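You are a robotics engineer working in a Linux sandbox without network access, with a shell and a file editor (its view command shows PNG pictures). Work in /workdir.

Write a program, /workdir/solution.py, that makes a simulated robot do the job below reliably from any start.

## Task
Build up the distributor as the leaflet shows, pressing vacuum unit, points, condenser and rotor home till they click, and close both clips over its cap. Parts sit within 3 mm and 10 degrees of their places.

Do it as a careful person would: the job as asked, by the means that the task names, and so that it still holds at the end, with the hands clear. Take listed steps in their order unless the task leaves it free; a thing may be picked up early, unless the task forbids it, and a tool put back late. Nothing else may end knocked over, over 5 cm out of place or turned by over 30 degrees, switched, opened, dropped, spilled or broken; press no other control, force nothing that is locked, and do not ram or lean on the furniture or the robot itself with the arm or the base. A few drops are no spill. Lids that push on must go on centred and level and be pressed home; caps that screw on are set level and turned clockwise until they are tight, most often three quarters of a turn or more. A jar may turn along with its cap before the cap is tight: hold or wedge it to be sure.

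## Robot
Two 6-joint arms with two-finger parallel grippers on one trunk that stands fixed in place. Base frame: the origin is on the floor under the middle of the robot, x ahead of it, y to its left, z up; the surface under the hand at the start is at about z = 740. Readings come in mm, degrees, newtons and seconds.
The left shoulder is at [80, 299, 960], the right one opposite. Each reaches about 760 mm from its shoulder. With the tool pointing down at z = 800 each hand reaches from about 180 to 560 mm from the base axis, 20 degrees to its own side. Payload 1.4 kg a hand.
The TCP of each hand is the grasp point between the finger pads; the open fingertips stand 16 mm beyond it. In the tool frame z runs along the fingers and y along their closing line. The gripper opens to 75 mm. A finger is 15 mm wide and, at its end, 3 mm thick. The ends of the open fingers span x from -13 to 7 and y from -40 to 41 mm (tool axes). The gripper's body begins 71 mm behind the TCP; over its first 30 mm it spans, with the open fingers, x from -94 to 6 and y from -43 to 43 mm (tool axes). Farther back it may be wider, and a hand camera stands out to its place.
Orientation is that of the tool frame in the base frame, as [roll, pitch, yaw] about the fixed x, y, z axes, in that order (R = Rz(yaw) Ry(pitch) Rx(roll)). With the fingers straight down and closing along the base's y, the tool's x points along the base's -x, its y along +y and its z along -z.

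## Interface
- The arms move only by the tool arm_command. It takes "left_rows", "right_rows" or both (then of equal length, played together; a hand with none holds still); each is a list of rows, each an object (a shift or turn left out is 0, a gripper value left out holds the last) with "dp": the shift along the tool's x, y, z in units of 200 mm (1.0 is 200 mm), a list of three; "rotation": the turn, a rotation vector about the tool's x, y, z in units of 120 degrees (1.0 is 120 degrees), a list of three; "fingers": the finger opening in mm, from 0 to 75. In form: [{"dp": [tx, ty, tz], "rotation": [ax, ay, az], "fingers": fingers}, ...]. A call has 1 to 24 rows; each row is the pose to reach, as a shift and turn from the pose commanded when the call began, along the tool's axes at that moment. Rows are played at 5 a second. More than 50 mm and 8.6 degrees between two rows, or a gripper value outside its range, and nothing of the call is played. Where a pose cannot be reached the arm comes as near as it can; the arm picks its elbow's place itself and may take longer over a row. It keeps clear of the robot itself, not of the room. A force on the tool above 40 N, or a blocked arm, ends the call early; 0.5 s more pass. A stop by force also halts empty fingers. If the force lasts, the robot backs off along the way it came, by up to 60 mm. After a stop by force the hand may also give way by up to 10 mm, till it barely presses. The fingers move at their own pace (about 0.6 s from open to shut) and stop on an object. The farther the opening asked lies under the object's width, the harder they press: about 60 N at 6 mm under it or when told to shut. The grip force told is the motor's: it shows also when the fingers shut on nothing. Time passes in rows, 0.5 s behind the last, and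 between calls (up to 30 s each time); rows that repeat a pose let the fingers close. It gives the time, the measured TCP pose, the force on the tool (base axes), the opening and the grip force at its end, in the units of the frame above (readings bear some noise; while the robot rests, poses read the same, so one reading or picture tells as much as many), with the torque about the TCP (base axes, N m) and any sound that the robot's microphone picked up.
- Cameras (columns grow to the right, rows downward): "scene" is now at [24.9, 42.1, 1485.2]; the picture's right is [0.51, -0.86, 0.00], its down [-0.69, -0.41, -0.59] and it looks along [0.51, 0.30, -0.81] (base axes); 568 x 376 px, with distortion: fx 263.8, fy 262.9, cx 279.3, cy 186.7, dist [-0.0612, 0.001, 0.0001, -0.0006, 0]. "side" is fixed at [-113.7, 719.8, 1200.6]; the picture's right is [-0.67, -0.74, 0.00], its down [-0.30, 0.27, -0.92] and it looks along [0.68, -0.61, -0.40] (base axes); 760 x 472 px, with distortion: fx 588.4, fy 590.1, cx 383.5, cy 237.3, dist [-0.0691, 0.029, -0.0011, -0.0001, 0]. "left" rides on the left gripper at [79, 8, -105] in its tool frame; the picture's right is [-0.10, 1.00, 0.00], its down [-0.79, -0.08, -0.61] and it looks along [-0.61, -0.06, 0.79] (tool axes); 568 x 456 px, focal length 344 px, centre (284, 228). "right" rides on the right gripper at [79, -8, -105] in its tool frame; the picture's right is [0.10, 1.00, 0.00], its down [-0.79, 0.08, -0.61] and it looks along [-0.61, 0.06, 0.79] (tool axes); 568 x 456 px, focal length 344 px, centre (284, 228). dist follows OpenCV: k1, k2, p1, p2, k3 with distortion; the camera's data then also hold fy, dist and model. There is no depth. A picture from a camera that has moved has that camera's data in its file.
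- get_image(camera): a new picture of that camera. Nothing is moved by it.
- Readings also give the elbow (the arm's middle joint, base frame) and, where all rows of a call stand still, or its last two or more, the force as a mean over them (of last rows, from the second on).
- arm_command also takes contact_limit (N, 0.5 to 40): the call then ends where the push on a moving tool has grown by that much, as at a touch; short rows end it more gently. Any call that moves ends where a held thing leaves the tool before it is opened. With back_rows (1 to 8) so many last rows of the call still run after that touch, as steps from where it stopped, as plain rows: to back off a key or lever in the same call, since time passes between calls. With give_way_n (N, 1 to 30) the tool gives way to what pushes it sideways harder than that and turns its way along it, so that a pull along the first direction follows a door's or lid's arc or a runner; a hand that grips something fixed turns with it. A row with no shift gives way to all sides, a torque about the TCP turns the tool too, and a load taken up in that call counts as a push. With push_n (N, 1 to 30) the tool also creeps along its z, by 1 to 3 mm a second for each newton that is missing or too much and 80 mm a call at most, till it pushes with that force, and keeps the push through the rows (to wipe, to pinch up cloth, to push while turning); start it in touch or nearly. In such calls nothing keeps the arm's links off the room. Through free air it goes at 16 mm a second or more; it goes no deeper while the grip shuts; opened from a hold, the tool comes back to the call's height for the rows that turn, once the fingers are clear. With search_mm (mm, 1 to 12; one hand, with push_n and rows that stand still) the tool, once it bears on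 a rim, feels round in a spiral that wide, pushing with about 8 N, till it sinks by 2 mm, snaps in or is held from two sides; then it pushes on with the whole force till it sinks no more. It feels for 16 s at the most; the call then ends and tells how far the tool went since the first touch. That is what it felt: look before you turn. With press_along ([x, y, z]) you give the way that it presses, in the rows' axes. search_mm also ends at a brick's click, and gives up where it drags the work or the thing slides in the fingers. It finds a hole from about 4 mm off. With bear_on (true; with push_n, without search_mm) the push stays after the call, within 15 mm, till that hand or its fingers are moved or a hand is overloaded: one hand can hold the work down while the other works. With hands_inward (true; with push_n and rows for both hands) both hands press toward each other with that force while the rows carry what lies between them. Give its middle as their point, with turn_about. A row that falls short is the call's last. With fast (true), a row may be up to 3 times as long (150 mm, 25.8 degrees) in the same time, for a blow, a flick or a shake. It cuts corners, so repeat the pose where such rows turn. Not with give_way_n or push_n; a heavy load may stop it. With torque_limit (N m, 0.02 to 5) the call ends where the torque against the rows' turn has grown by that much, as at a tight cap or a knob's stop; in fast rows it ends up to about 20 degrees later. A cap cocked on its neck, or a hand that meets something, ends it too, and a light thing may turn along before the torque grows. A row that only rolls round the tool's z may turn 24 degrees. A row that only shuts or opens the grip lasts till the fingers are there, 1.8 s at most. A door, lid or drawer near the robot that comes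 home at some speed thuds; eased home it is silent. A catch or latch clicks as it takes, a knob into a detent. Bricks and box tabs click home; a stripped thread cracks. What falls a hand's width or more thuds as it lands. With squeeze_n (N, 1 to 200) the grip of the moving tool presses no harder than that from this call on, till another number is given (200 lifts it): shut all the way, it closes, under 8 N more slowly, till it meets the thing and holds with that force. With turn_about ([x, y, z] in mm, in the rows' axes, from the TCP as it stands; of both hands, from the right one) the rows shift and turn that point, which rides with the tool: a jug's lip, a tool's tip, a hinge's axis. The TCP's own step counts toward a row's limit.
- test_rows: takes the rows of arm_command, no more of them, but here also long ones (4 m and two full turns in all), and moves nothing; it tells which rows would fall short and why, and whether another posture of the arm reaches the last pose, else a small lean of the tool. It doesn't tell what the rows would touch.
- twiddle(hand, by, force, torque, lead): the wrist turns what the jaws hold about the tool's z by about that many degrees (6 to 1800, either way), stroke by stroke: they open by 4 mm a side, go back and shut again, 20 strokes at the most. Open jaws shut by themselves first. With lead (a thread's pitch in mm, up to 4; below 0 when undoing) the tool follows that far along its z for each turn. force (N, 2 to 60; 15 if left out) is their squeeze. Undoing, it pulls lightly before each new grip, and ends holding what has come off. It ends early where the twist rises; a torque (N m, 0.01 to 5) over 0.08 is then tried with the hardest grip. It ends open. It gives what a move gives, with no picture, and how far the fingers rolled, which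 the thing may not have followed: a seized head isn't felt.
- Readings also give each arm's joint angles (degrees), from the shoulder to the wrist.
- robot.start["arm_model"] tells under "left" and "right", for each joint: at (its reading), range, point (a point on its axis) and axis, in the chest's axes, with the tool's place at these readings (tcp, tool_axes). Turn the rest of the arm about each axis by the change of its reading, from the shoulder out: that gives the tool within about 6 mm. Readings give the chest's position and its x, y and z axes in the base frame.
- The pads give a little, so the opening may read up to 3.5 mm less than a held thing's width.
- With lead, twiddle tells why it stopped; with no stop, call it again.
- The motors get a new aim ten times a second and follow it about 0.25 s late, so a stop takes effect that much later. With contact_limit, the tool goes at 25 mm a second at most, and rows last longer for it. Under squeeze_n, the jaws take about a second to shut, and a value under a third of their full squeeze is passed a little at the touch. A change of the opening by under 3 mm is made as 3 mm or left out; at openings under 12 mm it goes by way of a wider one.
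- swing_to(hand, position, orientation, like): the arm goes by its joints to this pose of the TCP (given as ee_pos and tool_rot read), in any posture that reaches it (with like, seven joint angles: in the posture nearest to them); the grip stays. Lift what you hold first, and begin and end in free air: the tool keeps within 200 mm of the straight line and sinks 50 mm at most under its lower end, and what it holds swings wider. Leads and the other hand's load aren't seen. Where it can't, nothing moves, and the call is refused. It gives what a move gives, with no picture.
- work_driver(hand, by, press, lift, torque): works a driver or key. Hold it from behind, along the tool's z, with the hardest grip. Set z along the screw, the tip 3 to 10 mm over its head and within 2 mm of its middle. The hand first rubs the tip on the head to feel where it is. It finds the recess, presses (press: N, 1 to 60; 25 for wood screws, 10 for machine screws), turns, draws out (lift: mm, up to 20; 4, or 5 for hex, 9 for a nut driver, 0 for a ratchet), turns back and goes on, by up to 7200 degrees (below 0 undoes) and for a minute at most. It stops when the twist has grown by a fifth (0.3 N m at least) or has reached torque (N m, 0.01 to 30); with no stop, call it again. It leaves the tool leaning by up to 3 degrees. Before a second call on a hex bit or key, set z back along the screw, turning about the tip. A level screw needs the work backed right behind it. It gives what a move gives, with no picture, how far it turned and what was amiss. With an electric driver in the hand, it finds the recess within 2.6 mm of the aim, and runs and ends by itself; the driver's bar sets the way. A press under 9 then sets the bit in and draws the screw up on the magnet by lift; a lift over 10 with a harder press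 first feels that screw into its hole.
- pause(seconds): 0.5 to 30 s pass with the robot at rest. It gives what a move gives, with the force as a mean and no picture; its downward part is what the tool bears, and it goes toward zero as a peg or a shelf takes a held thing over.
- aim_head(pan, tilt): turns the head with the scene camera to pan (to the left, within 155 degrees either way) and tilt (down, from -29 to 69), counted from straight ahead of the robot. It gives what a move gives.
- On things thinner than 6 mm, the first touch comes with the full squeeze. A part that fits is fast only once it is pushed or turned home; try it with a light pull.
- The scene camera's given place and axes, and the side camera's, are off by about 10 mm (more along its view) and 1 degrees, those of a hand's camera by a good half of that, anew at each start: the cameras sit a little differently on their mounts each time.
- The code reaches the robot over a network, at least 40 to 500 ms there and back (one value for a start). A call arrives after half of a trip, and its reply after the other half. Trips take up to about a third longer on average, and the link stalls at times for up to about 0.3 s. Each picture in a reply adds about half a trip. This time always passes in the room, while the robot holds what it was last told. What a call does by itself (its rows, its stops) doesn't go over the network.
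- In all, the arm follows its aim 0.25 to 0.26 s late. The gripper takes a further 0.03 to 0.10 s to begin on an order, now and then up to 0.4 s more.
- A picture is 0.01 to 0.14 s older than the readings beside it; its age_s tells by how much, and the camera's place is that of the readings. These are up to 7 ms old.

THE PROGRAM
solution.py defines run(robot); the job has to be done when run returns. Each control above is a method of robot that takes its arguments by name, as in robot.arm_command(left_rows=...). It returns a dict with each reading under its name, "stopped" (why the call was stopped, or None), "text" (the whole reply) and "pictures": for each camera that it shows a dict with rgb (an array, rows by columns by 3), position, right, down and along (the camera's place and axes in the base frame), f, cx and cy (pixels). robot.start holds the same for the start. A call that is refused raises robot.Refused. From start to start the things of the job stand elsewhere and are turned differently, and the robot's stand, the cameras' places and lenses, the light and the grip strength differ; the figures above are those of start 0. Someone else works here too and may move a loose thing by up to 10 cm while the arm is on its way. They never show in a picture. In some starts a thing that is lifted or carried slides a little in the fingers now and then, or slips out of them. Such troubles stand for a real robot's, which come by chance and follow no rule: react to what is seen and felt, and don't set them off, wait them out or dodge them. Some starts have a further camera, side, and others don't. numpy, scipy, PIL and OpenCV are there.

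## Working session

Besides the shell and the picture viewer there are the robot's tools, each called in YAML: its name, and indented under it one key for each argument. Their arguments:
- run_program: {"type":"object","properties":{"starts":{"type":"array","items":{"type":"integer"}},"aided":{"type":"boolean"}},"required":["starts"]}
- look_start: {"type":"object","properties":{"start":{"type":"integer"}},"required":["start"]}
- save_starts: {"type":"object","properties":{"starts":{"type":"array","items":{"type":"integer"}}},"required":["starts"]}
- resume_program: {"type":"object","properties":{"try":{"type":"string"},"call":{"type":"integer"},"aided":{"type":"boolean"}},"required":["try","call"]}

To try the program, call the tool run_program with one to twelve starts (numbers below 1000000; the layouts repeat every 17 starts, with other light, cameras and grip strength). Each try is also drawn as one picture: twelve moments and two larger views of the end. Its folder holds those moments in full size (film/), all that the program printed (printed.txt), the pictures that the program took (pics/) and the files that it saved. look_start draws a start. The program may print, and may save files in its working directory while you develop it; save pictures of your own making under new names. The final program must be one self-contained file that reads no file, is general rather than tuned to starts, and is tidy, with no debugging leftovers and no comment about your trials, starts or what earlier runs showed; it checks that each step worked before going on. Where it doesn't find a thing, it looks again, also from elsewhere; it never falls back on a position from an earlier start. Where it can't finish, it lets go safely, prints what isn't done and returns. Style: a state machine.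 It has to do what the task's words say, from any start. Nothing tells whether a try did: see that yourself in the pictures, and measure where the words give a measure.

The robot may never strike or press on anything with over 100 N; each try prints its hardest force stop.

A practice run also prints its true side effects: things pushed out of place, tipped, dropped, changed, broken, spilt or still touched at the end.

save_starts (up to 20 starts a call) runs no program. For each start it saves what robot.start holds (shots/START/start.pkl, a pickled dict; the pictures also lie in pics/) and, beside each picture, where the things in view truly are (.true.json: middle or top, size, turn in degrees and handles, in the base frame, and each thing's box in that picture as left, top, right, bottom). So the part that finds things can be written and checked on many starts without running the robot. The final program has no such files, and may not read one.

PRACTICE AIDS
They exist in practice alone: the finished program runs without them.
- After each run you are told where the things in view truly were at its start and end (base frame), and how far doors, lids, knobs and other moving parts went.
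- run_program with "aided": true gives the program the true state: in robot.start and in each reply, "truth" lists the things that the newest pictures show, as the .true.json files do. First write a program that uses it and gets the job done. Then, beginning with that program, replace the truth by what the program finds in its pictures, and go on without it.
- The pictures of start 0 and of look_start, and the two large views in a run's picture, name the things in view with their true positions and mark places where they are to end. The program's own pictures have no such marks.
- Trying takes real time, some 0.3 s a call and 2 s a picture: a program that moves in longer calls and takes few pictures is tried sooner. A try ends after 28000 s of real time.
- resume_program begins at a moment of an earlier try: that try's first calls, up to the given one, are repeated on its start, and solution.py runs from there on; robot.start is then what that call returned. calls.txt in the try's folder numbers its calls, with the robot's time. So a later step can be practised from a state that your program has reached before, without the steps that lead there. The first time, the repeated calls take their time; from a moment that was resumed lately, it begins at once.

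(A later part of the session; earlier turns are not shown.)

```bash
cd /workdir && cat src/e_world.py src/b_models.py
```

```text
# ----------------------------------------------------------------------------------------------
# The map: where things are and how the arms err, adjusted to everything seen so far
# ----------------------------------------------------------------------------------------------

VIEW_NOISE = np.array([0.35, 0.35, 0.35, 0.1, 0.1, 0.1])
FIT_NOISE = np.array([0.1, 0.1, 0.1, 0.15, 0.15, 0.15])
MOUNT_SPREAD = np.array([5, 5, 5, 0.6, 0.6, 0.6])
SLIP_SPREAD = np.array([4, 0.7, 4, 4, 12, 6])
GRID_PACE = 3.0
GRID = np.stack(np.meshgrid(np.arange(150, 850, GRID_PACE), np.arange(-720, 720, GRID_PACE), [TABLE]), axis=-1)[:, :, 0]


def doubt_about(frame, point, spread):
    """The covariance of a frame's step from spreads along and about the base's axes at a point."""
    turn = adjoint(inv(frame) @ pose(at=point)) * spread
    return turn @ turn.T


def resting_doubt(kind, frame, place, turn):
    """The covariance of a thing that lies on the bench somewhere near a frame."""
    height, tilt = (0.2, 0.15) if kind.axis is None else (2, 5)
    doubt = doubt_about(frame, carry(frame, kind.mesh.middle), [place, place, height, tilt, tilt, turn])
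    if kind is SHAFT:
        doubt[5, 5] += 15 ** 2
    return doubt


class Thing:
    """A thing at one place. Once it is moved, a new one stands for it."""

    def __init__(self, kind, frame, doubt=None):
        self.kind, self.frame = kind, frame
        self.anchor(np.eye(6) if doubt is None else doubt)

    def anchor(self, doubt):
        self.prior, self.doubt = self.frame, doubt

    @property
    def middle(self):
        return carry(self.frame, self.kind.mesh.middle)

    @property
    def aloft(self):
        return carry(self.frame, self.kind.mesh.points)[:, 2].min() > TABLE + 15


class View:
    """A picture by an arm's camera, and the things that were measured in it."""

    def __init__(self, arm, picture):
        self.arm, self.picture, self.sightings, self.noise = arm, picture, [], np.zeros(6)
        joints = arm.joints
        taken = nominal_joints(arm.side, picture.frame @ inv(nominal_mount(arm.side)))
        self.joints = joints if taken is None or np.abs(taken - joints).max() > 0.5 else (joints + taken + arm.slack) / 2
        self.hand, self.cover = hand_mesh(arm.opening), None

    @property
    def camera(self):
        return self.arm.tool_at(self.joints) @ self.arm.mount @ step_pose(self.noise)

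    def shows(self, points):
        """The pixels of points, and whether they are uncovered and near enough to be made out."""
        seen = carry(inv(self.camera), points)
        pixels = self.picture.project(seen)
        near = (seen[..., 2] > 50) & (np.linalg.norm(seen, axis=-1) < 560)
        return pixels, near & self.picture.holds(pixels) & (sample(self.cover, pixels) == 0)


class World:
    def __init__(self, arms):
        self.arms, self.things, self.marks, self.views = arms, [], [], []
        self.mounts = {arm: [] for arm in arms}
        self.covariance = np.diag(np.tile(ERRORS_SPREAD, 2) ** 2)

    def find(self, kind):
        return [thing for thing in self.things if thing.kind is kind]

    def columns(self, item):
        if item in self.arms:
            return 21 * self.arms.index(item) + np.arange(21)
        return 42 + 6 * self.marks.index(item) + np.arange(6)

    def adjust(self, rounds=1):
        """Improves the arms' errors and the places of the things by least squares."""
        for _ in range(rounds):
            size = 42 + 6 * len(self.marks)
            normal, pull, solved = np.zeros((size, size)), np.zeros(size), []
            for arm in self.arms:
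                columns = self.columns(arm)
                normal[columns, columns] = 1 / ERRORS_SPREAD ** 2
                pull[columns] = (ERRORS_MEAN - arm.errors) / ERRORS_SPREAD ** 2
            for mark in self.marks:
                columns, trust = self.columns(mark), np.linalg.inv(mark.doubt)
                normal[np.ix_(columns, columns)] = trust
                pull[columns] = -trust @ step_between(mark.prior, mark.frame)
            for view in self.views:
                columns, slopes, miss, noise = self.equations(view)
                trust = np.linalg.inv(np.eye(len(miss)) + noise @ noise.T)
                if view is not self.views[-1]:
                    trust /= 1 + miss @ trust @ miss / (6 * len(miss))
                normal[np.ix_(columns, columns)] += slopes.T @ trust @ slopes
                pull[columns] += slopes.T @ trust @ miss
                solved = columns, slopes, miss, noise.T @ trust
            self.covariance = np.linalg.inv(normal)
            step = self.covariance @ pull
            for arm in self.arms:
                arm.errors = arm.errors + step[self.columns(arm)]
            for mark in self.marks:
                mark.frame = mark.frame @ step_pose(step[self.columns(mark)])
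            columns, slopes, miss, gain = solved
            self.views[-1].noise = VIEW_NOISE * (gain @ (miss - slopes @ step[columns]))

    def equations(self, view):
        camera, by_errors = view.arm.camera_slopes(view.joints)
        count = len(view.sightings)
        columns, slopes = [self.columns(view.arm)], np.zeros((6 * count, 21 + 6 * count))
        miss, noise = np.zeros(6 * count), np.zeros((6 * count, 6))
        for index, (mark, seen, beyond, weight) in enumerate(view.sightings):
            rows, expected = slice(6 * index, 6 * index + 6), inv(camera) @ mark.frame
            by_camera = -weight @ adjoint(inv(expected))
            slopes[rows, :21], slopes[rows, 21 + 6 * index:27 + 6 * index] = by_camera @ by_errors, weight
            miss[rows], noise[rows] = weight @ (step_between(expected, seen) + beyond), by_camera * VIEW_NOISE
            columns.append(self.columns(mark))
        return np.concatenate(columns), slopes, miss, noise

    def record(self, view, thing, fit):
        """Adds what a fit tells to the map."""
        if thing not in self.marks:
            self.marks.append(thing)
        if view not in self.views:
            self.views.append(view)
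        grip = np.linalg.inv(np.linalg.inv(fit.grip + 1e-6 * np.eye(6)) + np.diag(FIT_NOISE ** 2))
        if thing.kind is VACUUM:
            grip[3], grip[:, 3] = 0, 0
        values, vectors = np.linalg.eigh(grip)
        view.sightings.append((thing, fit.frame, fit.held_back(), (vectors * np.sqrt(np.maximum(values, 0))).T))
        self.adjust(3 if len(self.views) < 14 else 1)
        if view is self.views[-1]:
            view.arm.tweak = view.arm.mount @ step_pose(view.noise) @ inv(view.arm.mount)

    def slopes_to(self, arm, joints, thing):
        """How the pose that a camera sees of a thing changes with each unknown of the map."""
        camera, by_errors = arm.camera_slopes(joints)
        slopes = np.zeros((6, len(self.covariance)))
        slopes[:, self.columns(arm)] = -adjoint(inv(thing.frame) @ camera) @ by_errors
        if thing in self.marks:
            slopes[:, self.columns(thing)] = np.eye(6)
        return slopes

    def doubt(self, view, thing):
        """The covariance of a thing's pose as the view's camera has it."""
        slopes = self.slopes_to(view.arm, view.joints, thing)
        noise = adjoint(inv(thing.frame) @ view.camera) * VIEW_NOISE
        return slopes @ self.covariance @ slopes.T + noise @ noise.T + (0 if thing in self.marks else thing.doubt)

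    def screens(self, view, kind, frame, leave_out=None):
        """The hand and the things that may cover a thing in the view or stand behind it."""
        back = inv(view.camera)
        line = carry(back @ frame, kind.mesh.middle)
        bodies = [(view.hand, inv(view.arm.mount))]
        if view.arm.load not in (None, leave_out):
            bodies.append((view.arm.load.kind.mesh, inv(view.arm.mount) @ view.arm.load.frame))
        for other in self.things:
            middle = carry(back, other.middle)
            apart = angle_between(line, middle) * DEG
            if other is not leave_out and apart < 1.1 * (kind.mesh.radius / norm(line)
                                                         + other.kind.mesh.radius / norm(middle)):
                bodies.append((other.kind.mesh, back @ other.frame))
        return bodies

    def fit(self, view, thing, slack=0.0):
        """A fit of the thing that starts where the view ought to show it, or None if it cannot."""
        frame = inv(view.camera) @ thing.frame
        middle = carry(frame, thing.kind.mesh.middle)
        margin = 0.6 * thing.kind.mesh.radius * view.picture.focal / max(middle[2], 1)
        if middle[2] < 50 or not view.picture.holds(view.picture.project(middle), -margin):
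            return None
        return Fit(view.picture, thing.kind.mesh, frame, 2 * self.doubt(view, thing) + slack,
                   self.screens(view, thing.kind, thing.frame, thing))

    def track(self, view, thing):
        """Measures a known thing in a view and tells whether it was seen there."""
        fit = self.fit(view, thing)
        if fit is None or fit.slide().shown < 0.12 or not fit.settle().plausible:
            return False
        self.record(view, thing, fit)
        return True

    def track_load(self, view, *guesses):
        """Measures how the load sits in the fingers, or has slipped there, and tells whether it was seen."""
        arm, load = view.arm, view.arm.load
        back, others = inv(arm.mount), self.screens(view, load.kind, arm.tool @ load.frame, load)
        fit = Fit(view.picture, load.kind.mesh, back @ load.prior, load.doubt, others)
        fit.frame = back @ load.frame
        wide = doubt_about(load.frame, np.zeros(3), SLIP_SPREAD)
        slipped = max((Fit(view.picture, load.kind.mesh, back @ frame, wide, others).slide().settle()
                       for frame in (load.frame, *guesses)), key=lambda fit: fit.score)
        fit = slipped if slipped.score > fit.settle().score + 0.04 else fit
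        if fit.plausible:
            load.frame = arm.mount @ fit.frame
            if fit is slipped:
                load.anchor(load.doubt + wide / 4)
        self.noted(view, fit)
        return fit.plausible

    def noted(self, view, fit):
        pass

    def find_again(self, view, old):
        """Replaces a thing by what a view shows of it at its place or nearby, if anything."""
        if old.aloft and self.track(view, old):
            return old
        kind = old.kind
        self.things.remove(old)
        same = not old.aloft and self.fit(view, Thing(kind, old.frame, resting_doubt(kind, old.frame, 3, 5)))
        same = same and same.slide().settle()
        fits = [self.identify(view, kind, old.middle, kind.rests)]
        if not any(fit and fit.convincing for fit in [same] + fits):
            self.cover(view)
            near = np.linalg.norm(GRID - old.middle, axis=2) < 140
            fits += [self.identify(view, kind, point, kind.rests) for point in self.spots(view, kind, near)]
        best = max((fit for fit in fits if fit and fit.convincing), key=lambda fit: fit.score, default=None)
        if same and same.plausible and (best is None or same.score > best.score - 0.04):
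            best = same
        return best and self.add(view, kind, best)

    def turn_round(self, thing):
        """Counts a thing that looks the same both ways round as lying the other way."""
        turn = pose(rz(180))
        step = adjoint(turn)
        thing.frame, thing.prior, thing.doubt = thing.frame @ turn, thing.prior @ turn, step @ thing.doubt @ step.T
        for view in self.views:
            view.sightings = [(mark, seen @ turn, step @ beyond, weight @ step) if mark is thing
                              else (mark, seen, beyond, weight) for mark, seen, beyond, weight in view.sightings]

    def measure_mount(self, view):
        """Learns how the camera sits on the hand from where it shows the fingers."""
        arm, found = view.arm, self.mounts[view.arm]
        nominal = nominal_mount(arm.side)
        turn = adjoint(nominal) * MOUNT_SPREAD
        fit = FingerFit(view.picture, view.hand, inv(nominal), turn @ turn.T).slide().settle()
        if fit.support > 0.4:
            found.append(step_between(nominal, inv(fit.frame)))
            arm.mount = nominal @ step_pose(np.median(found, axis=0))

    def cover(self, view):
        """Marks what the hand and the known things take up in a view."""
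        back, picture = inv(view.camera), view.picture
        cover = np.zeros(picture.size[::-1], np.uint8)
        for mesh, frame in [(view.hand, inv(view.arm.mount))] + [(t.kind.mesh, back @ t.frame) for t in self.things]:
            corners = carry(frame, mesh.points)[mesh.faces]
            for triangle in np.rint(picture.project(corners[corners[:, :, 2].min(axis=1) > 5])).astype(np.int32):
                cv2.fillConvexPoly(cover, triangle, 1)
        view.cover = cv2.dilate(cover, np.ones((5, 5), np.uint8))

    def place_leaflet(self, views):
        """Finds the leaflet behind the housing by the rim of its paper."""
        self.things = [thing for thing in self.things if thing.kind is not LEAFLET]
        rim = [((0, y, 0), (0, 0, 1)) for y in np.linspace(-200, 200, 21)]
        rim += [((0, 210 * side, z), (0, -side, 0)) for z in np.linspace(10, 130, 8) for side in (-1, 1)]
        points = np.array([np.add(point, np.multiply(inward, step)) for step in (5, -5) for point, inward in rim])
        signs, housing = np.repeat([1, -1], len(rim)), self.find(HOUSING)[0].frame
        shifts = np.array([(x, y, 0) for x in range(90, 230, 4) for y in range(-100, 101, 5)]) @ housing[:3, :3].T
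        frames = [housing @ pose(rz(turn)) for turn in np.arange(-9, 9.1, 1.5)]
        scores = np.zeros((len(frames), len(shifts)))
        for view in views:
            self.cover(view)
            for score, frame in zip(scores, frames):
                pixels, free = view.shows(carry(frame, points @ ry(27).T) + shifts[:, None])
                paper = np.maximum(view.picture.evidence(pixels, PAPER), 0) * free
                score += paper @ signs
        turn, place = np.unravel_index(scores.argmax(), scores.shape)
        self.things.append(Thing(LEAFLET, shift(*shifts[place]) @ frames[turn]))

    @staticmethod
    def spots(view, kind, region):
        """The points in a region of the grid where the colours hint at a kind of thing, best first."""
        points, size = GRID + carry(kind.rests[0], kind.mesh.middle), kind.mesh.radius / GRID_PACE
        pixels, free = view.shows(points)
        hints = np.maximum(view.picture.evidence(pixels, kind.key), 0) * (free & region)
        hints = cv2.GaussianBlur(hints.astype(np.float32), (0, 0), 0.45 * size)
        peaks = (hints == cv2.dilate(hints, np.ones((2 * int(size) + 1,) * 2, np.uint8))) & (hints > 0.12)
        return points[peaks][np.argsort(-hints[peaks])][:4]

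    def identify(self, view, kind, spot, rests):
        """The best fit of a kind of thing that lies at a spot in one of these ways, or None."""
        tries, eye = [], view.camera[:3, 3]
        for rest in rests:
            height = carry(rest, kind.mesh.middle)[2] + TABLE
            x, y, _ = spot + (eye - spot) * (height - spot[2]) / (eye[2] - spot[2])
            for turn in range(0, kind.period if rest[2, 2] > 0.99 else 360, 120 if kind in (PLATE, CAP) else 22):
                frame = pose(rz(turn), (x, y, TABLE)) @ rest
                fit = self.fit(view, Thing(kind, frame, resting_doubt(kind, frame, 0.15 * kind.mesh.radius + 3, 10)))
                if fit and fit.slide().colour > 0.2 and fit.shown > 0.3:
                    tries.append(fit)
        if kind is HOUSING:
            tries = [fit for fit in tries if (view.camera @ fit.frame)[:2, 0] @ spot[:2] > 0]
        tries = [fit.settle((3, 2, 1.3)) for fit in sorted(tries, key=lambda fit: -fit.colour)[:4]]
        return self.best_turn(kind, max(tries, key=lambda fit: fit.score)) if tries else None

    @staticmethod
    def best_turn(kind, fit):
        """Tries the turns about its axis that make a thing look nearly the same."""
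        if fit.support < 0.2:
            return fit
        tries = [fit.turned(turn).settle((2, 1.3)) for turn in range(kind.lookalike, kind.period, kind.lookalike)]
        return max([fit] + tries, key=lambda fit: fit.score).settle((1.1, 0.8))

    def add(self, view, kind, fit):
        """Puts a thing that was found on the bench into the map."""
        frame = kind.lying_near(view.camera @ fit.frame)
        self.things.append(Thing(kind, frame, resting_doubt(kind, frame, 30, 20)))
        self.record(view, self.things[-1], fit)
        return self.things[-1]
# ----------------------------------------------------------------------------------------------
# The things of the job. The housing's origin is on the bench under its bowl; its vacuum socket
# opens toward -x and its clips stand at +y and -y.
# ----------------------------------------------------------------------------------------------

BENCH, ALLOY, BLUE, STEEL, DARK, BRASS, RED, ORANGE, MAROON, BLACK, BEECH, PAPER = range(12)

CLIP_PIVOT = (0, 56.2, 66)
CLIP_OPEN = 75
FINGER_Z = np.array([-71, -62, -50, -35, -20, -8, 2, 10, 16])
FINGER_FAR = np.array([-94, -92, -64.6, -48.8, -35.8, -24.9, -15.3, -8.2, -2.8])
FINGER_NEAR = 7.8
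FINGER_THICK = np.array([24, 24, 22.4, 16.7, 10.5, 7.2, 5, 3.8, 2.2])


def housing_solids():
    flat = np.radians(np.linspace(-35.7, 35.7, 9))
    bowl = [(14, 58), (14, 68), (46.1, 68), (46.1, 84), (43, 84), (41.6, 82.6), (41.6, 74), (7.8, 74),
            (6.2, 72.4), (6.2, 44)]
    socket = [(10.8, 20), (10.8, 43.5), (6.2, 43.5), (6.1, 43.4), (6.1, 29.5)]
    return [box(-48, 48, -62, 62, 0, 7.6, BLUE), box(-21, 21, -23.4, 23.4, 7.6, 33, BLUE),
            lathe(bowl, [ALLOY] * 8 + [BLACK], 48), placed(lathe(socket, [ALLOY] * 3 + [BLACK]), ry(-90), (0, 0, 54)),
            loft([np.stack([41.6 * np.cos(flat), 41.6 * np.sin(flat), 0 * flat + z], 1) for z in (74, 81.4)], ALLOY),
            *both_ways(box(45.75, 49.7, -10.9, 10.9, 70, 82.4, ALLOY), box(7, 9, 44, 60, 60.4, 69.2, ALLOY),
                       box(-9, -7, 44, 60, 60.4, 69.2, ALLOY),
                       *[placed(lathe([(4.9, 7.6), (4.9, 8.6)], STEEL, 14), at=(35.6, y, 0)) for y in (-50.2, 50.2)])]


def clip_solids():
    return [box(-5.9, 5.9, -0.7, 0.7, 0, 34.6, STEEL), box(-5.9, 5.9, -6.4, 0, 32.4, 34.6, STEEL),
            placed(box(-5.9, 5.9, -0.7, 0.7, 0, 13, STEEL), rx(-40), (0, 0, 36))]


def vacuum_solids():
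    profile = [(2.1, -62.6), (3.7, -57), (3, -57), (3, -49.6), (16.5, -48), (21.9, -43.8), (21.9, -38.4),
               (22.6, -38.4), (22.6, -35.3), (21.9, -35.3), (21.9, -29.3), (18.3, -26.4), (9.9, -24.9),
               (9.9, -12.7), (5.9, -12.7), (5.9, 0)]
    return [placed(lathe(profile, [BRASS] * 14 + [STEEL], 28), ry(90))]


def plate_solids():
    def pocket(y, a, b):
        return loft([rectangle(-a - wall, a + wall, y - b - wall, y + b + wall, z)
                     for wall, z in ((1.1, 4), (1.1, 8.4), (0, 7.3), (0, 4))], STEEL, caps=False)

    return [flatted(lathe([(7.5, 0), (41, 0), (41, 4), (7.5, 4)], STEEL, 48, caps=False), high=33),
            lathe([(11.6, 4), (11.6, 18), (7.5, 18), (6.3, 16.5), (6.3, 0)], BRASS, 24, caps=False),
            pocket(25.5, 14.75, 7.75), pocket(-25.5, 12.7, 8.65),
            *[placed(lathe([(3, 4), (3, 5.1)], STEEL, 12), at=(x, 0, 0)) for x in (-32.1, 25.1)]]


def points_solids():
    def rod(radius, length, turn, at, material):
        return placed(lathe([(radius, 0), (radius, length)], material, 10), rz(turn) @ ry(90), at)

    return [box(-14, 14, -7, 7, 0, 3.2, STEEL), box(-13.9, -3.2, -6.7, 6.7, 3.2, 16.7, RED),
            box(11.1, 14, -6.9, 6.9, 3.2, 16.8, STEEL), box(-3.2, 11.1, 4, 6.9, 3.2, 15, STEEL),
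            placed(lathe([(2.3, 16.7), (2.3, 17)], BRASS, 12), at=(-8.5, 0, 0)), rod(1.8, 4, 0, (7.1, 0, 13), STEEL),
            rod(1.4, 7, -5, (-3.2, -3, 13), ORANGE), rod(1.4, 5, 40, (3.3, -3.5, 13), ORANGE)]


def condenser_solids():
    half = [(4.7, 12), (4.7, 11), (7.1, 11), (7.9, 10.2), (7.9, 3.85), (8.1, 3.85)]
    can = lathe([(r, -z) for r, z in half] + half[::-1], [BLACK] + [STEEL] * 3 + [BLUE] * 3 + [STEEL] * 3 + [BLACK])
    return [box(-12, 12, -8, 8, 0, 1.7, STEEL), placed(can, ry(90), (0, 0, 8.8)),
            box(-3.9, 3.9, -8.2, 8.2, 1.7, 7.5, STEEL)]


def shaft_solids():
    stem = [(5.9, 6.3), (5.9, 59), (9.75, 59), (9.75, 69), (35, 69), (35, 72), (12.6, 72), (12.6, 76.9),
            (5.8, 76.9), (5.8, 84.3), (4.6, 84.3), (4.6, 92.5), (3.2, 94)]
    return [flatted(lathe([(5.9, 0), (5.9, 6.3)], STEEL), -2.05, 2.05),
            lathe(stem, [STEEL] * 3 + [DARK] * 3 + [STEEL] * 6, 32),
            *both_ways(placed(lathe([(2.2, 72), (2.2, 81.7), (0.7, 83.3)], STEEL, 10), at=(0, 22, 0)),
                       placed(lathe([(1.65, 72), (1.65, 77)], STEEL, 8), at=(31.3, -10.7, 0)))]


def weight_solids():
    def section(inner, outer):
        return np.array([[*inner, 0], [*inner, 8.5], [*outer, 8.5], [*outer, 0]])

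    nose = [section((22 - 7.65 * cos(a), -7.65 * sin(a)), (22 + 7.65 * cos(a), -7.65 * sin(a))) for a in (80, 60, 40, 20)]
    body = [section((14.3 * cos(a), 14.3 * sin(a)), (29.6 * cos(a), 29.6 * sin(a))) for a in np.linspace(0, 95, 13)]
    return [loft(nose + body, DARK), placed(lathe([(2.7, -0.05), (2.7, 8.55)], BLACK, 12), at=(22, 0, 0))]


def rotor_solids():
    return [lathe([(12, 0), (12, 16.7)], ORANGE, 28), box(0, 27.6, -6.7, 6.7, 9.9, 16.7, ORANGE),
            box(-3.3, 30.5, -3.4, 3.4, 16.7, 17.9, BRASS)]


def cap_solids():
    def tower(radius, low, top):
        return lathe([(radius, low), (radius, top), (3.2, top), (3.2, top - 8)], [MAROON, MAROON, BLACK], 16)

    wall = [(50.5, 0), (50.5, 6.2), (47.6, 10.7), (44.2, 64.5), (39, 67.7), (22, 70), (8, 72)]
    return [lathe(wall, MAROON, 48), tower(8.6, 70, 99.7), *both_ways(box(-7.8, 7.8, 44, 53, 13.3, 21, MAROON)),
            *[placed(tower(6, 64.5, 81.6), at=rz(60 * k) @ [33, 0, 0]) for k in range(6)]]


def block_solids():
    return [box(-22, 22, -22, 22, 0, 40, BEECH), lathe([(7, 35), (7, 40.05)], BLACK, 16)]


def leaflet_solids():
    return [placed(box(0, 2, -210, 210, 0, 297, PAPER), ry(27))]


def hand_mesh(opening):
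    inner = opening / 2 + np.array([2, 2, 1.5, 1, 0.5, 0, 0, 0, 0])
    back = opening / 2 + np.array([2, 2, 3, 2.3, 1.5, 0.7, 0, 0, 0])
    edge = [8, 8, 8, 7, 6, 5, 4, 3, 1.5]
    rings = [np.array([[FINGER_FAR[k], back[k], z], [6.4, inner[k], z], [FINGER_NEAR, inner[k] + FINGER_THICK[k], z],
                       [FINGER_FAR[k], back[k] + edge[k], z]]) for k, z in enumerate(FINGER_Z)]
    return Mesh(loft(rings, BLACK), loft([ring[::-1] * [1, -1, 1] for ring in rings], BLACK),
                box(-94, 8, -70, 70, -90, -64, BLACK))


class Kind:
    """A kind of thing: its shape and the ways in which it can lie on the bench."""

    def __init__(self, name, solids, key, weight=0.0, rests=(np.eye(3),), period=360, lookalike=360, axis=None):
        self.name, self.mesh, self.key, self.weight = name, Mesh(*solids), key, weight
        self.period, self.lookalike, self.axis = period, lookalike, axis
        self.rests = [self.resting(rot) for rot in rests]
        self.cloud = self.mesh.cloud(1.2 + self.mesh.radius / 32)
        self.tree = cKDTree(self.cloud)

    def resting(self, rot):
        """The pose with this turn that has the thing's middle over the origin and its foot at z = 0."""
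        x, y, _ = rot @ self.mesh.middle
        return pose(rot, (-x, -y, -(self.mesh.points @ rot[2]).min()))

    def lying_near(self, frame):
        """The pose of rest on the bench that is nearest to a frame."""
        rot = frame[:3, :3]
        if self.axis is None:
            up = max((rot @ rest[2, :3] for rest in self.rests), key=lambda up: up[2])
            rot = rotmat(unit(np.cross(up, UP)) * angle_between(up, UP)) @ rot
        elif self is VACUUM:
            rot = rz(heading(rot[:, 0])) @ ry(angle_between(rot[:, 0], UP) - 90)
        return shift(*carry(frame, self.mesh.middle)[:2], TABLE) @ self.resting(rot)


LEVEL = np.eye(3)
HOUSING = Kind("housing", housing_solids(), BLUE)
CLIP = Kind("clip", clip_solids(), STEEL)
LEAFLET = Kind("leaflet", leaflet_solids(), PAPER)
BLOCK = Kind("block", block_solids(), BEECH, period=90)
VACUUM = Kind("vacuum unit", vacuum_solids(), BRASS, 0.6, (LEVEL, ry(28), ry(-46)), axis=(1, 0, 0))
PLATE = Kind("plate", plate_solids(), STEEL, 1.8, lookalike=20)
POINTS = Kind("points", points_solids(), RED, 0.2, (rx(90), rx(-90), LEVEL, rx(180), ry(90), ry(-90)))
CONDENSER = Kind("condenser", condenser_solids(), STEEL, 0.2, (LEVEL, rx(90)), period=180)
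SHAFT = Kind("shaft", shaft_solids(), DARK, 1.8, (ry(65), LEVEL, ry(20), ry(40), ry(145)), period=180, lookalike=30,
             axis=(0, 0, 1))
WEIGHT = Kind("weight", weight_solids(), DARK, 0.4, (LEVEL, rx(180)))
ROTOR = Kind("rotor", rotor_solids(), ORANGE, 0.15, (LEVEL, rx(180), rx(90), rx(-90)))
CAP = Kind("cap", cap_solids(), MAROON, 1.5, period=180, lookalike=20)
```

```bash
cd /workdir && cat src/a_geom.py src/c_fit.py
```

```text
import contextlib
import itertools
import math

import cv2
import numpy as np
from scipy.spatial import cKDTree
from scipy.spatial.transform import Rotation

# ----------------------------------------------------------------------------------------------
# Poses: 4 x 4 matrices, millimetres and degrees
# ----------------------------------------------------------------------------------------------

UP = np.array([0.0, 0.0, 1.0])
DOWN = np.diag([-1.0, 1.0, -1.0])
DEG = math.pi / 180
TABLE = 740.0


def sin(angle):
    return math.sin(angle * DEG)


def cos(angle):
    return math.cos(angle * DEG)


def rx(a):
    return np.array([[1, 0, 0], [0, cos(a), -sin(a)], [0, sin(a), cos(a)]])


def ry(a):
    return np.array([[cos(a), 0, sin(a)], [0, 1, 0], [-sin(a), 0, cos(a)]])


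def rz(a):
    return np.array([[cos(a), -sin(a), 0], [sin(a), cos(a), 0], [0, 0, 1]])


def pose(rot=None, at=(0, 0, 0)):
    result = np.eye(4)
    if rot is not None:
        result[:3, :3] = rot
    result[:3, 3] = at
    return result


def shift(x, y, z):
    return pose(at=(x, y, z))


def inv(frame):
    return pose(frame[:3, :3].T, -frame[:3, :3].T @ frame[:3, 3])


def carry(frame, points):
    return np.asarray(points, float) @ frame[:3, :3].T + frame[:3, 3]


def norm(vector):
    return float(np.linalg.norm(vector))


def unit(vector):
    return np.asarray(vector, float) / max(norm(vector), 1e-12)


def rotvec(rot):
    return cv2.Rodrigues(np.ascontiguousarray(rot[:3, :3]))[0].ravel() / DEG


def rotmat(vector):
    return cv2.Rodrigues(np.asarray(vector, float) * DEG)[0]


def step_pose(step):
    """The pose of six numbers: a shift and a rotation vector."""
    return pose(rotmat(step[3:]), step[:3])


def step_between(start, end):
    """The six numbers that lead from one pose to another, in the axes of the first."""
    delta = inv(start) @ end
    return np.concatenate([delta[:3, 3], rotvec(delta)])


def adjoint(frame):
    """Turns a step in the axes of a frame into the same step in the axes that the frame is given in."""
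    rot = frame[:3, :3]
    return np.block([[rot, np.cross(frame[:3, 3], rot.T).T * DEG], [np.zeros((3, 3)), rot]])


def blend(start, end, share):
    return start @ step_pose(step_between(start, end) * share)


def heading(vector):
    return math.atan2(vector[1], vector[0]) / DEG


def angle_between(a, b):
    return math.acos(np.clip(unit(a) @ unit(b), -1, 1)) / DEG


def wrap(angle, period=360):
    return (angle + period / 2) % period - period / 2


# ----------------------------------------------------------------------------------------------
# Meshes
# ----------------------------------------------------------------------------------------------


class Mesh:
    """Triangles with a material each, and the edges that they share."""

    def __init__(self, *solids):
        starts = np.cumsum([0] + [len(s[0]) for s in solids])
        self.points = np.vstack([s[0] for s in solids])
        faces = np.vstack([s[1] + start for s, start in zip(solids, starts)])
        material = np.concatenate([s[2] for s in solids])
        corners = self.points[faces]
        normals = np.cross(corners[:, 1] - corners[:, 0], corners[:, 2] - corners[:, 0])
        area = np.linalg.norm(normals, axis=1) / 2
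        real = area > 1e-6
        self.faces, self.material, self.area = faces[real], material[real], area[real]
        self.normals = normals[real] / (2 * self.area[:, None])
        sharing = {}
        for index, face in enumerate(self.faces.tolist()):
            for a, b in zip(face, face[1:] + face[:1]):
                sharing.setdefault((min(a, b), max(a, b)), []).append(index)
        table = np.array([[*edge, *both] for edge, both in sharing.items() if len(both) == 2])
        bend = np.sum(self.normals[table[:, 2]] * self.normals[table[:, 3]], axis=1)
        sharp = (bend < cos(28)) | (self.material[table[:, 2]] != self.material[table[:, 3]])
        useful = sharp | (bend < 0.99999)
        self.edges, self.edge_faces, self.sharp = table[useful, :2], table[useful, 2:], sharp[useful]
        self.low, self.high = self.points.min(axis=0), self.points.max(axis=0)
        self.middle = (self.low + self.high) / 2
        self.radius = float(np.linalg.norm(self.points - self.middle, axis=1).max())
        self.clouds = {}

    def cloud(self, pace):
        """Points all over the surface, about so far apart."""
        if pace not in self.clouds:
            random = np.random.default_rng(0)
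            count = int(8 * self.area.sum() / pace ** 2)
            corners = self.points[self.faces[random.choice(len(self.area), count, p=self.area / self.area.sum())]]
            points = np.vstack([self.points, np.einsum("nk,nkj->nj", random.dirichlet([1, 1, 1], count), corners)])
            self.clouds[pace] = points[np.unique(np.floor(points / pace), axis=0, return_index=True)[1]]
        return self.clouds[pace]


def loft(rings, material, caps=True):
    """A skin over rings of points, each counter-clockwise as seen from the next."""
    count = len(rings[0])
    materials = material if isinstance(material, list) else [material] * (len(rings) - 1)
    here = np.arange(count)
    beside = (here + 1) % count
    faces, kinds = [], []
    for level, kind in enumerate(materials):
        a, b = here + level * count, beside + level * count
        faces += [np.stack([a, b, b + count], 1), np.stack([a, b + count, a + count], 1)]
        kinds += [kind] * (2 * count)
    if caps:
        fan = np.stack([np.zeros(count - 2, int), here[1:-1], here[2:]], 1)
        faces += [fan[:, ::-1], fan + (len(rings) - 1) * count]
        kinds += [materials[0]] * (count - 2) + [materials[-1]] * (count - 2)
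    return np.vstack(rings).astype(float), np.vstack(faces), np.array(kinds)


def lathe(profile, material, sides=20, caps=True):
    """A solid of revolution about z from (radius, height) pairs."""
    turn = np.arange(sides) * 2 * math.pi / sides
    return loft([np.stack([r * np.cos(turn), r * np.sin(turn), np.full(sides, z)], 1)
                 for r, z in profile], material, caps)


def rectangle(x0, x1, y0, y1, z):
    return np.array([[x0, y0, z], [x1, y0, z], [x1, y1, z], [x0, y1, z]], float)


def box(x0, x1, y0, y1, z0, z1, material):
    return loft([rectangle(x0, x1, y0, y1, z0), rectangle(x0, x1, y0, y1, z1)], material)


def placed(solid, rot=None, at=(0, 0, 0)):
    return carry(pose(rot, at), solid[0]), solid[1], solid[2]


def flatted(solid, low=-np.inf, high=np.inf):
    """The solid with flats cut at two values of x."""
    points = solid[0].copy()
    points[:, 0] = np.clip(points[:, 0], low, high)
    return points, solid[1], solid[2]


def both_ways(*solids):
    """The solids and their copies after half a turn about z."""
    return [placed(solid, rz(turn)) for turn in (0, 180) for solid in solids]
# ----------------------------------------------------------------------------------------------
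# Fitting meshes to pictures
# ----------------------------------------------------------------------------------------------


# Colours against the bench's wood, as logarithms: red over green, blue over green, brightness.
# Each row has a material, its share of that material, the mean and the spread.
SHADES = [
    (BENCH, 0.66, -0.00, 0.02, -0.04, 0.028, 0.039, 0.121),
    (BENCH, 0.34, 0.04, -0.03, -0.34, 0.028, 0.039, 0.229),
    (ALLOY, 0.78, -0.12, 0.20, 0.01, 0.028, 0.039, 0.269),
    (ALLOY, 0.22, -0.01, 0.04, -0.33, 0.028, 0.046, 0.156),
    (BLUE, 0.58, -0.25, 0.42, -0.51, 0.032, 0.039, 0.285),
    (BLUE, 0.42, -0.25, 0.40, -0.70, 0.163, 0.182, 0.460),
    (STEEL, 0.52, -0.11, 0.21, -0.02, 0.028, 0.039, 0.317),
    (STEEL, 0.29, 0.04, -0.04, -0.45, 0.028, 0.039, 0.194),
    (STEEL, 0.19, -0.03, 0.09, -0.32, 0.028, 0.048, 0.304),
    (STEEL, 0.15, 0.00, 0.08, -1.30, 0.060, 0.080, 0.400),
    (DARK, 0.58, -0.16, 0.26, -0.64, 0.030, 0.039, 0.316),
    (DARK, 0.42, -0.01, 0.06, -1.11, 0.054, 0.088, 0.398),
    (BRASS, 0.43, 0.13, -0.37, -0.55, 0.042, 0.058, 0.160),
    (BRASS, 0.35, 0.04, -0.21, -0.30, 0.043, 0.069, 0.167),
    (BRASS, 0.23, -0.05, -0.05, 0.12, 0.028, 0.077, 0.176),
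    (RED, 1.00, 0.54, 0.04, -0.50, 0.190, 0.066, 0.313),
    (ORANGE, 0.60, 0.23, -0.14, -0.23, 0.113, 0.124, 0.198),
    (ORANGE, 0.40, 0.49, -0.32, -0.84, 0.047, 0.068, 0.153),
    (MAROON, 0.69, 0.26, -0.00, -1.07, 0.055, 0.078, 0.208),
    (MAROON, 0.31, 0.09, 0.13, -0.66, 0.083, 0.063, 0.311),
    (BLACK, 0.53, -0.14, 0.25, -1.37, 0.050, 0.053, 0.549),
    (BLACK, 0.47, 0.02, 0.03, -0.86, 0.044, 0.080, 0.481),
    (BEECH, 0.67, 0.08, -0.15, -0.41, 0.040, 0.082, 0.199),
    (BEECH, 0.33, 0.07, -0.16, -0.09, 0.043, 0.085, 0.183),
    (PAPER, 1.00, -0.15, 0.30, 0.24, 0.030, 0.039, 0.121),
]
SHADE_LOW, SHADE_STEP, SHADE_COUNT = np.array([-0.8, -0.9, -2.8]), np.array([0.03, 0.035, 0.1]), (64, 64, 36)


def evidence_table():
    """For each colour and material: from -1 where the colour speaks against it to 1 where for it."""
    colours = SHADE_LOW + SHADE_STEP * np.indices(SHADE_COUNT).reshape(3, -1).T
    density = np.full((len(colours), PAPER + 1), 0.01)
    for material, share, *numbers in SHADES:
        mean, spread = np.reshape(numbers, (2, 3))
        density[:, material] += share / spread.prod() / (1 + np.sum(((colours - mean) / spread) ** 2, axis=1) / 8) ** 5.5
    odds = density / np.maximum(density[:, :1], density.max(axis=1, keepdims=True) / 12)
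    odds[:, BENCH] = density[:, BENCH] / density[:, 1:].max(axis=1)
    return np.clip(np.log(odds) / 2, -1, 1).astype(np.float32)


EVIDENCE = evidence_table()


class Picture:
    """A hand camera's picture with its gradients and colours."""

    def __init__(self, data):
        rgb = np.asarray(data["rgb"], np.uint8)
        self.focal, self.centre = float(data["f"]), np.array([data["cx"], data["cy"]], float) - 0.5
        self.size = np.array(rgb.shape[1::-1])
        axes = np.array([data["right"], data["down"], data["along"]]).T
        self.frame = pose(Rotation.from_matrix(axes).as_matrix(), data["position"])
        self.rgb = cv2.GaussianBlur(rgb.astype(np.float32), (0, 0), 0.6)
        self.dx = cv2.Scharr(self.rgb, cv2.CV_32F, 1, 0, scale=1 / 32)
        self.dy = cv2.Scharr(self.rgb, cv2.CV_32F, 0, 1, scale=1 / 32)
        self.shades = np.clip(np.rint((self.colours() - SHADE_LOW) / SHADE_STEP), 0, np.array(SHADE_COUNT) - 1)
        self.shades = np.ravel_multi_index(self.shades.astype(int).transpose(2, 0, 1), SHADE_COUNT)

    def colours(self):
        some = self.rgb[::4, ::4].reshape(-1, 3) + 1
        red, blue = some[:, 0] / some[:, 1], some[:, 2] / some[:, 1]
        wood = some[(red > 1.05) & (red < 1.45) & (blue > 0.5) & (blue < 0.88) & (some[:, 1] > 60)]
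        usual = np.array([180, 150, 105])
        logs = np.log(self.rgb * (usual / np.median(np.vstack([wood, usual]), axis=0)) + 8) - np.log(usual + 8)
        return logs @ np.array([[1, 0, 1 / 3], [-1, -1, 1 / 3], [0, 1, 1 / 3]])

    def evidence(self, pixels, materials):
        """How much the colours at the pixels speak for the materials."""
        x, y = np.moveaxis(np.clip(np.rint(pixels), 0, self.size - 1).astype(int), -1, 0)
        return EVIDENCE[self.shades[y, x], materials]

    def project(self, points):
        """Pixels of points in the camera's axes."""
        return points[..., :2] / np.maximum(points[..., 2:], 1.0) * self.focal + self.centre

    def rays(self, pixels):
        flat = (np.asarray(pixels, float) - self.centre) / self.focal
        return np.concatenate([flat, np.ones_like(flat[..., :1])], axis=-1)

    def holds(self, pixels, border=3):
        return np.all((pixels >= border) & (pixels <= self.size - 1 - border), axis=-1)

    def edge_strength(self, pixels, normals):
        """How clearly an edge runs through the pixels (n x m x 2) across the normals (n x 2)."""
        dx, dy = sample(self.dx, pixels), sample(self.dy, pixels)
        nx, ny = normals[:, 0, None, None], normals[:, 1, None, None]
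        across = np.sqrt(np.mean((dx * nx + dy * ny) ** 2, axis=2))
        along = np.sqrt(np.mean((dx * ny - dy * nx) ** 2, axis=2))
        level = sample(self.rgb, pixels).mean(axis=2)
        return np.maximum(across - along, 0) / (0.035 * level + 2.5)


def sample(image, pixels):
    pixels = np.asarray(pixels, np.float32)
    return cv2.remap(image, pixels[..., 0], pixels[..., 1], cv2.INTER_LINEAR, borderMode=cv2.BORDER_REPLICATE)


class Scenery:
    """The triangles that face a camera, ready to be hit by its rays."""

    def __init__(self, picture, bodies):
        corners, normals, owner, material = [], [], [], []
        for index, (mesh, frame) in enumerate(bodies):
            triangles = carry(frame, mesh.points)[mesh.faces]
            turned = mesh.normals @ frame[:3, :3].T
            keep = (np.sum(turned * triangles[:, 0], axis=1) < -1e-3) & (triangles[:, :, 2].min(axis=1) > 5)
            corners.append(triangles[keep])
            normals.append(turned[keep])
            material.append(mesh.material[keep])
            owner.append(np.full(keep.sum(), index))
        corners, normals = np.vstack(corners), np.vstack(normals)
        self.picture = picture
        self.normals = np.vstack([normals, np.zeros(3)])
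        self.owner, self.material = np.concatenate(owner + [[-1]]), np.concatenate(material + [[-1]])
        pixels = picture.project(corners)
        self.low, self.high = pixels.min(axis=1), pixels.max(axis=1)
        self.walls = np.cross(np.roll(corners, -1, axis=1), corners)
        self.nearness = normals / np.sum(normals * corners[:, 0], axis=1, keepdims=True)

    def hit(self, pixels):
        """The nearest triangle at each pixel (-1 for none), its depth, and whether the first body is there."""
        face, depth, first = np.full(len(pixels), -1), np.full(len(pixels), 1e5), np.zeros(len(pixels), bool)
        rays = self.picture.rays(pixels)
        tiles = np.floor(pixels / 48).astype(int) @ [1, 1000]
        for tile in np.unique(tiles):
            these = np.nonzero(tiles == tile)[0]
            near = np.nonzero(np.all((self.high >= pixels[these].min(axis=0))
                                     & (self.low <= pixels[these].max(axis=0)), axis=1))[0]
            if len(near):
                ray = rays[these]
                inside = (ray @ self.walls[near, 0].T >= 0) & (ray @ self.walls[near, 1].T >= 0)
                nearness = (ray @ self.nearness[near].T) * (inside & (ray @ self.walls[near, 2].T >= 0))
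                best = nearness.max(axis=1)
                face[these] = np.where(best > 0, near[nearness.argmax(axis=1)], -1)
                depth[these] = 1 / np.maximum(best, 1e-5)
                first[these] = np.any(nearness[:, self.owner[near] == 0] > 0, axis=1)
        return face, depth, first


class Outline:
    """Points on the edges of a mesh that a picture ought to show."""

    def __init__(self, picture, mesh, frame, others=(), spacing=3.0):
        points = carry(frame, mesh.points)
        facing = np.sum(mesh.normals @ frame[:3, :3].T * points[mesh.faces[:, 0]], axis=1) < 0
        fronts = facing[mesh.edge_faces].sum(axis=1)
        edges = mesh.edges[(fronts == 1) | (mesh.sharp & (fronts == 2))]
        edges = edges[points[edges, 2].min(axis=1) > 20]
        span = picture.project(points[edges[:, 1]]) - picture.project(points[edges[:, 0]])
        length = np.linalg.norm(span, axis=1) + 1e-9
        count = np.clip(np.ceil(length / spacing), 1, 200).astype(int)
        which = np.repeat(np.arange(len(edges)), count)
        share = ((np.arange(len(which)) - (np.cumsum(count) - count)[which] + 0.5) / count[which])[:, None]
        local = mesh.points[edges[which, 0]] * (1 - share) + mesh.points[edges[which, 1]] * share
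        seen = carry(frame, local)
        pixels = picture.project(seen)
        normals = (span[:, ::-1] * [1, -1] / length[:, None])[which]
        scenery = Scenery(picture, [(mesh, frame), *others])
        face, depth, _ = scenery.hit(np.vstack([pixels, pixels + 0.4 * normals, pixels - 0.4 * normals]))
        (_, one, two), (middle, first, second) = face.reshape(3, -1), depth.reshape(3, -1)
        differ = ((scenery.material[one] != scenery.material[two]) | (np.abs(first - second) > 4)
                  | (np.sum(scenery.normals[one] * scenery.normals[two], axis=1) < cos(25)))
        own = (scenery.owner[one] == 0) | (scenery.owner[two] == 0)
        keep = differ & own & (middle > seen[:, 2] - 0.3) & picture.holds(pixels)
        self.local, self.pixels, self.normals = local[keep], pixels[keep], normals[keep]
        self.length = (length / count)[which][keep]
        self.sides = np.stack([scenery.material[one], scenery.material[two]], 1)[keep]


def pixel_slopes(picture, frame, local, normals):
    """How far edge points move across their edges for each of the six numbers of a step."""
    seen = carry(frame, local)
    across = np.column_stack([normals, -np.sum(normals * seen[:, :2], axis=1) / seen[:, 2]])
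    across = (across * picture.focal / seen[:, 2:]) @ frame[:3, :3]
    return np.hstack([across, np.cross(local, across) * DEG])


def edge_peaks(picture, outline, reach):
    """The places and clearness of the edges that lie across each outline point."""
    offsets = np.arange(-reach - 0.5, reach + 0.75, 0.5)
    strength = picture.edge_strength(outline.pixels[:, None] + offsets[None, :, None] * outline.normals[:, None],
                                     outline.normals)
    strength = cv2.GaussianBlur(strength, (3, 1), 0)
    before, here, after = strength[:, :-2], strength[:, 1:-1], strength[:, 2:]
    peak = (here > before) & (here >= after)
    places = offsets[1:-1] + 0.25 * (after - before) / np.maximum(2 * here - before - after, 1e-6) * peak
    return places, peak * here ** 2 / (here ** 2 + 0.6)


def match_edges(places, clearness, moved, width):
    """Each point's distance to its likeliest edge and the trust in that edge."""
    odds = clearness * np.exp(-0.5 * ((places - moved[:, None]) / width) ** 2)
    total = odds.sum(axis=1) + 1e-9
    return (odds * places).sum(axis=1) / total - moved, total / (total + 0.35)


class Painting:
    """The materials that a picture ought to show on a mesh, and the bench close round it."""

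    def __init__(self, picture, mesh, frame, others=(), count=500):
        corners = picture.project(carry(frame, mesh.points))
        low, high = corners.min(axis=0), corners.max(axis=0)
        pace = max(math.sqrt(np.prod(high - low) / count), 1.0)
        grid = np.stack(np.meshgrid(*[np.arange(a - 2 * pace, b + 2 * pace, pace)
                                      for a, b in zip(low, high)]), axis=-1)
        pixels = grid.reshape(-1, 2)
        scenery = Scenery(picture, [(mesh, frame), *others])
        face, _, whole = scenery.hit(pixels)
        own, inside = scenery.owner[face] == 0, picture.holds(pixels, 0)
        near = cv2.dilate(own.reshape(grid.shape[:2]).astype(np.uint8), np.ones((5, 5), np.uint8)).ravel() > 0
        keep = inside & (own | (near & (face < 0)))
        self.pixels, self.own = pixels[keep], own[keep]
        self.materials = np.where(own, scenery.material[face], BENCH)[keep]
        self.shown = self.own.sum() / max(whole.sum(), 1)

    def agreement(self, picture, offsets=np.zeros((1, 2))):
        """How well the picture's colours agree, at most 1, with the painting moved by each offset."""
        weights = np.where(self.own, 0.65 / max(self.own.sum(), 1), 0.35 / max((~self.own).sum(), 1))
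        return picture.evidence(self.pixels + offsets[:, None], self.materials) @ weights / max(weights.sum(), 0.1)


class Fit:
    """A mesh laid on a picture, starting from a guess in the camera's axes and its covariance."""

    def __init__(self, picture, mesh, guess, doubt, others=()):
        self.picture, self.mesh, self.guess, self.doubt, self.others = picture, mesh, guess, doubt, others
        self.frame, self.grip, self.support, self.colour, self.shown = guess, np.zeros((6, 6)), 0.0, -1.0, 0.0

    @property
    def score(self):
        return self.support + 0.5 * self.colour

    @property
    def plausible(self):
        return self.support > 0.3 and self.score > 0.44

    @property
    def convincing(self):
        return self.support > 0.36 and self.score > 0.68 and self.shown > 0.7

    def slide(self):
        """Moves the mesh across the picture to where the colours agree best."""
        slopes = pixel_slopes(self.picture, self.frame, np.tile(self.mesh.middle, (2, 1)), np.eye(2))
        spread = slopes @ self.doubt @ slopes.T + 0.1 * np.eye(2)
        reach = np.minimum(3 * np.sqrt(np.diag(spread)), 70)
        painting = Painting(self.picture, self.mesh, self.frame, self.others)
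        best = np.zeros(2)
        for span in (reach, reach / 6):
            offsets = best + np.stack(np.meshgrid(*np.linspace(-span, span, 15).T), axis=-1).reshape(-1, 2)
            agreement = painting.agreement(self.picture, offsets)
            index = np.argmax(agreement - 0.004 * np.sum(offsets @ np.linalg.inv(spread) * offsets, axis=1))
            best, self.colour, self.shown = offsets[index], float(agreement[index]), painting.shown
        self.frame = self.frame @ step_pose(self.doubt @ slopes.T @ np.linalg.solve(spread, best))
        return self

    def turned(self, angle):
        """A new fit that starts from this one, turned about the mesh's z."""
        turn = pose(rz(angle))
        back = adjoint(inv(turn))
        fit = Fit(self.picture, self.mesh, self.guess @ turn, back @ self.doubt @ back.T, self.others)
        fit.frame = self.frame @ turn
        return fit

    def held_back(self):
        """The further step that the edges would have asked for without the guess."""
        pull = np.linalg.solve(self.doubt, step_between(self.guess, self.frame))
        return np.linalg.solve(self.grip + 1e-3 * np.eye(6), pull)

    def outline(self):
        return Outline(self.picture, self.mesh, self.frame, self.others)

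    def settle(self, widths=(2.5, 1.6, 1.1, 0.8)):
        """Draws the mesh's edges onto those of the picture. The grip tells how firmly they hold it."""
        prior = np.linalg.inv(self.doubt)
        for width in widths:
            outline = self.outline()
            if len(outline.pixels) < 8:
                self.support = 0.0
                return self
            places, clearness = edge_peaks(self.picture, outline, max(3, 2.5 * width))
            slopes = pixel_slopes(self.picture, self.frame, outline.local, outline.normals)
            step, so_far = np.zeros(6), step_between(self.guess, self.frame)
            for _ in range(6):
                miss, trust = match_edges(places, clearness, slopes @ step, width)
                weighted = slopes.T * (trust * outline.length / (10 * width ** 2))
                self.grip = weighted @ slopes
                step += np.linalg.solve(self.grip + prior, weighted @ miss - prior @ (step + so_far))
            self.frame = self.frame @ step_pose(step)
            self.support = float(trust @ outline.length / outline.length.sum())
        painting = Painting(self.picture, self.mesh, self.frame, self.others)
        self.colour, self.shown = float(painting.agreement(self.picture)[0]), painting.shown
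        return self


class FingerFit(Fit):
    """The fingers laid on the picture of their own camera, by their dark silhouette."""

    def outline(self):
        outline = Outline(self.picture, self.mesh, self.frame, spacing=4)
        keep = (outline.sides.min(axis=1) < 0) & (outline.local[:, 2] > -46)
        vars(outline).update({name: values[keep] for name, values in vars(outline).items()})
        return outline

    def slide(self):
        outline = self.outline()
        outward = (np.where(outline.sides[:, :1] < 0, 2.5, -2.5) * outline.normals)[:, None]
        shifts = np.array(list(itertools.product(np.arange(-15, 15.1, 1.5), repeat=3)))
        pixels = self.picture.project(carry(self.frame, outline.local[:, None] + shifts))
        light = np.log(self.picture.rgb.mean(axis=2) + 8)
        contrast = np.clip(sample(light, pixels + outward) - sample(light, pixels - outward), -0.3, 0.5)
        self.frame = self.frame @ shift(*shifts[contrast.mean(axis=0).argmax()])
        return self
```

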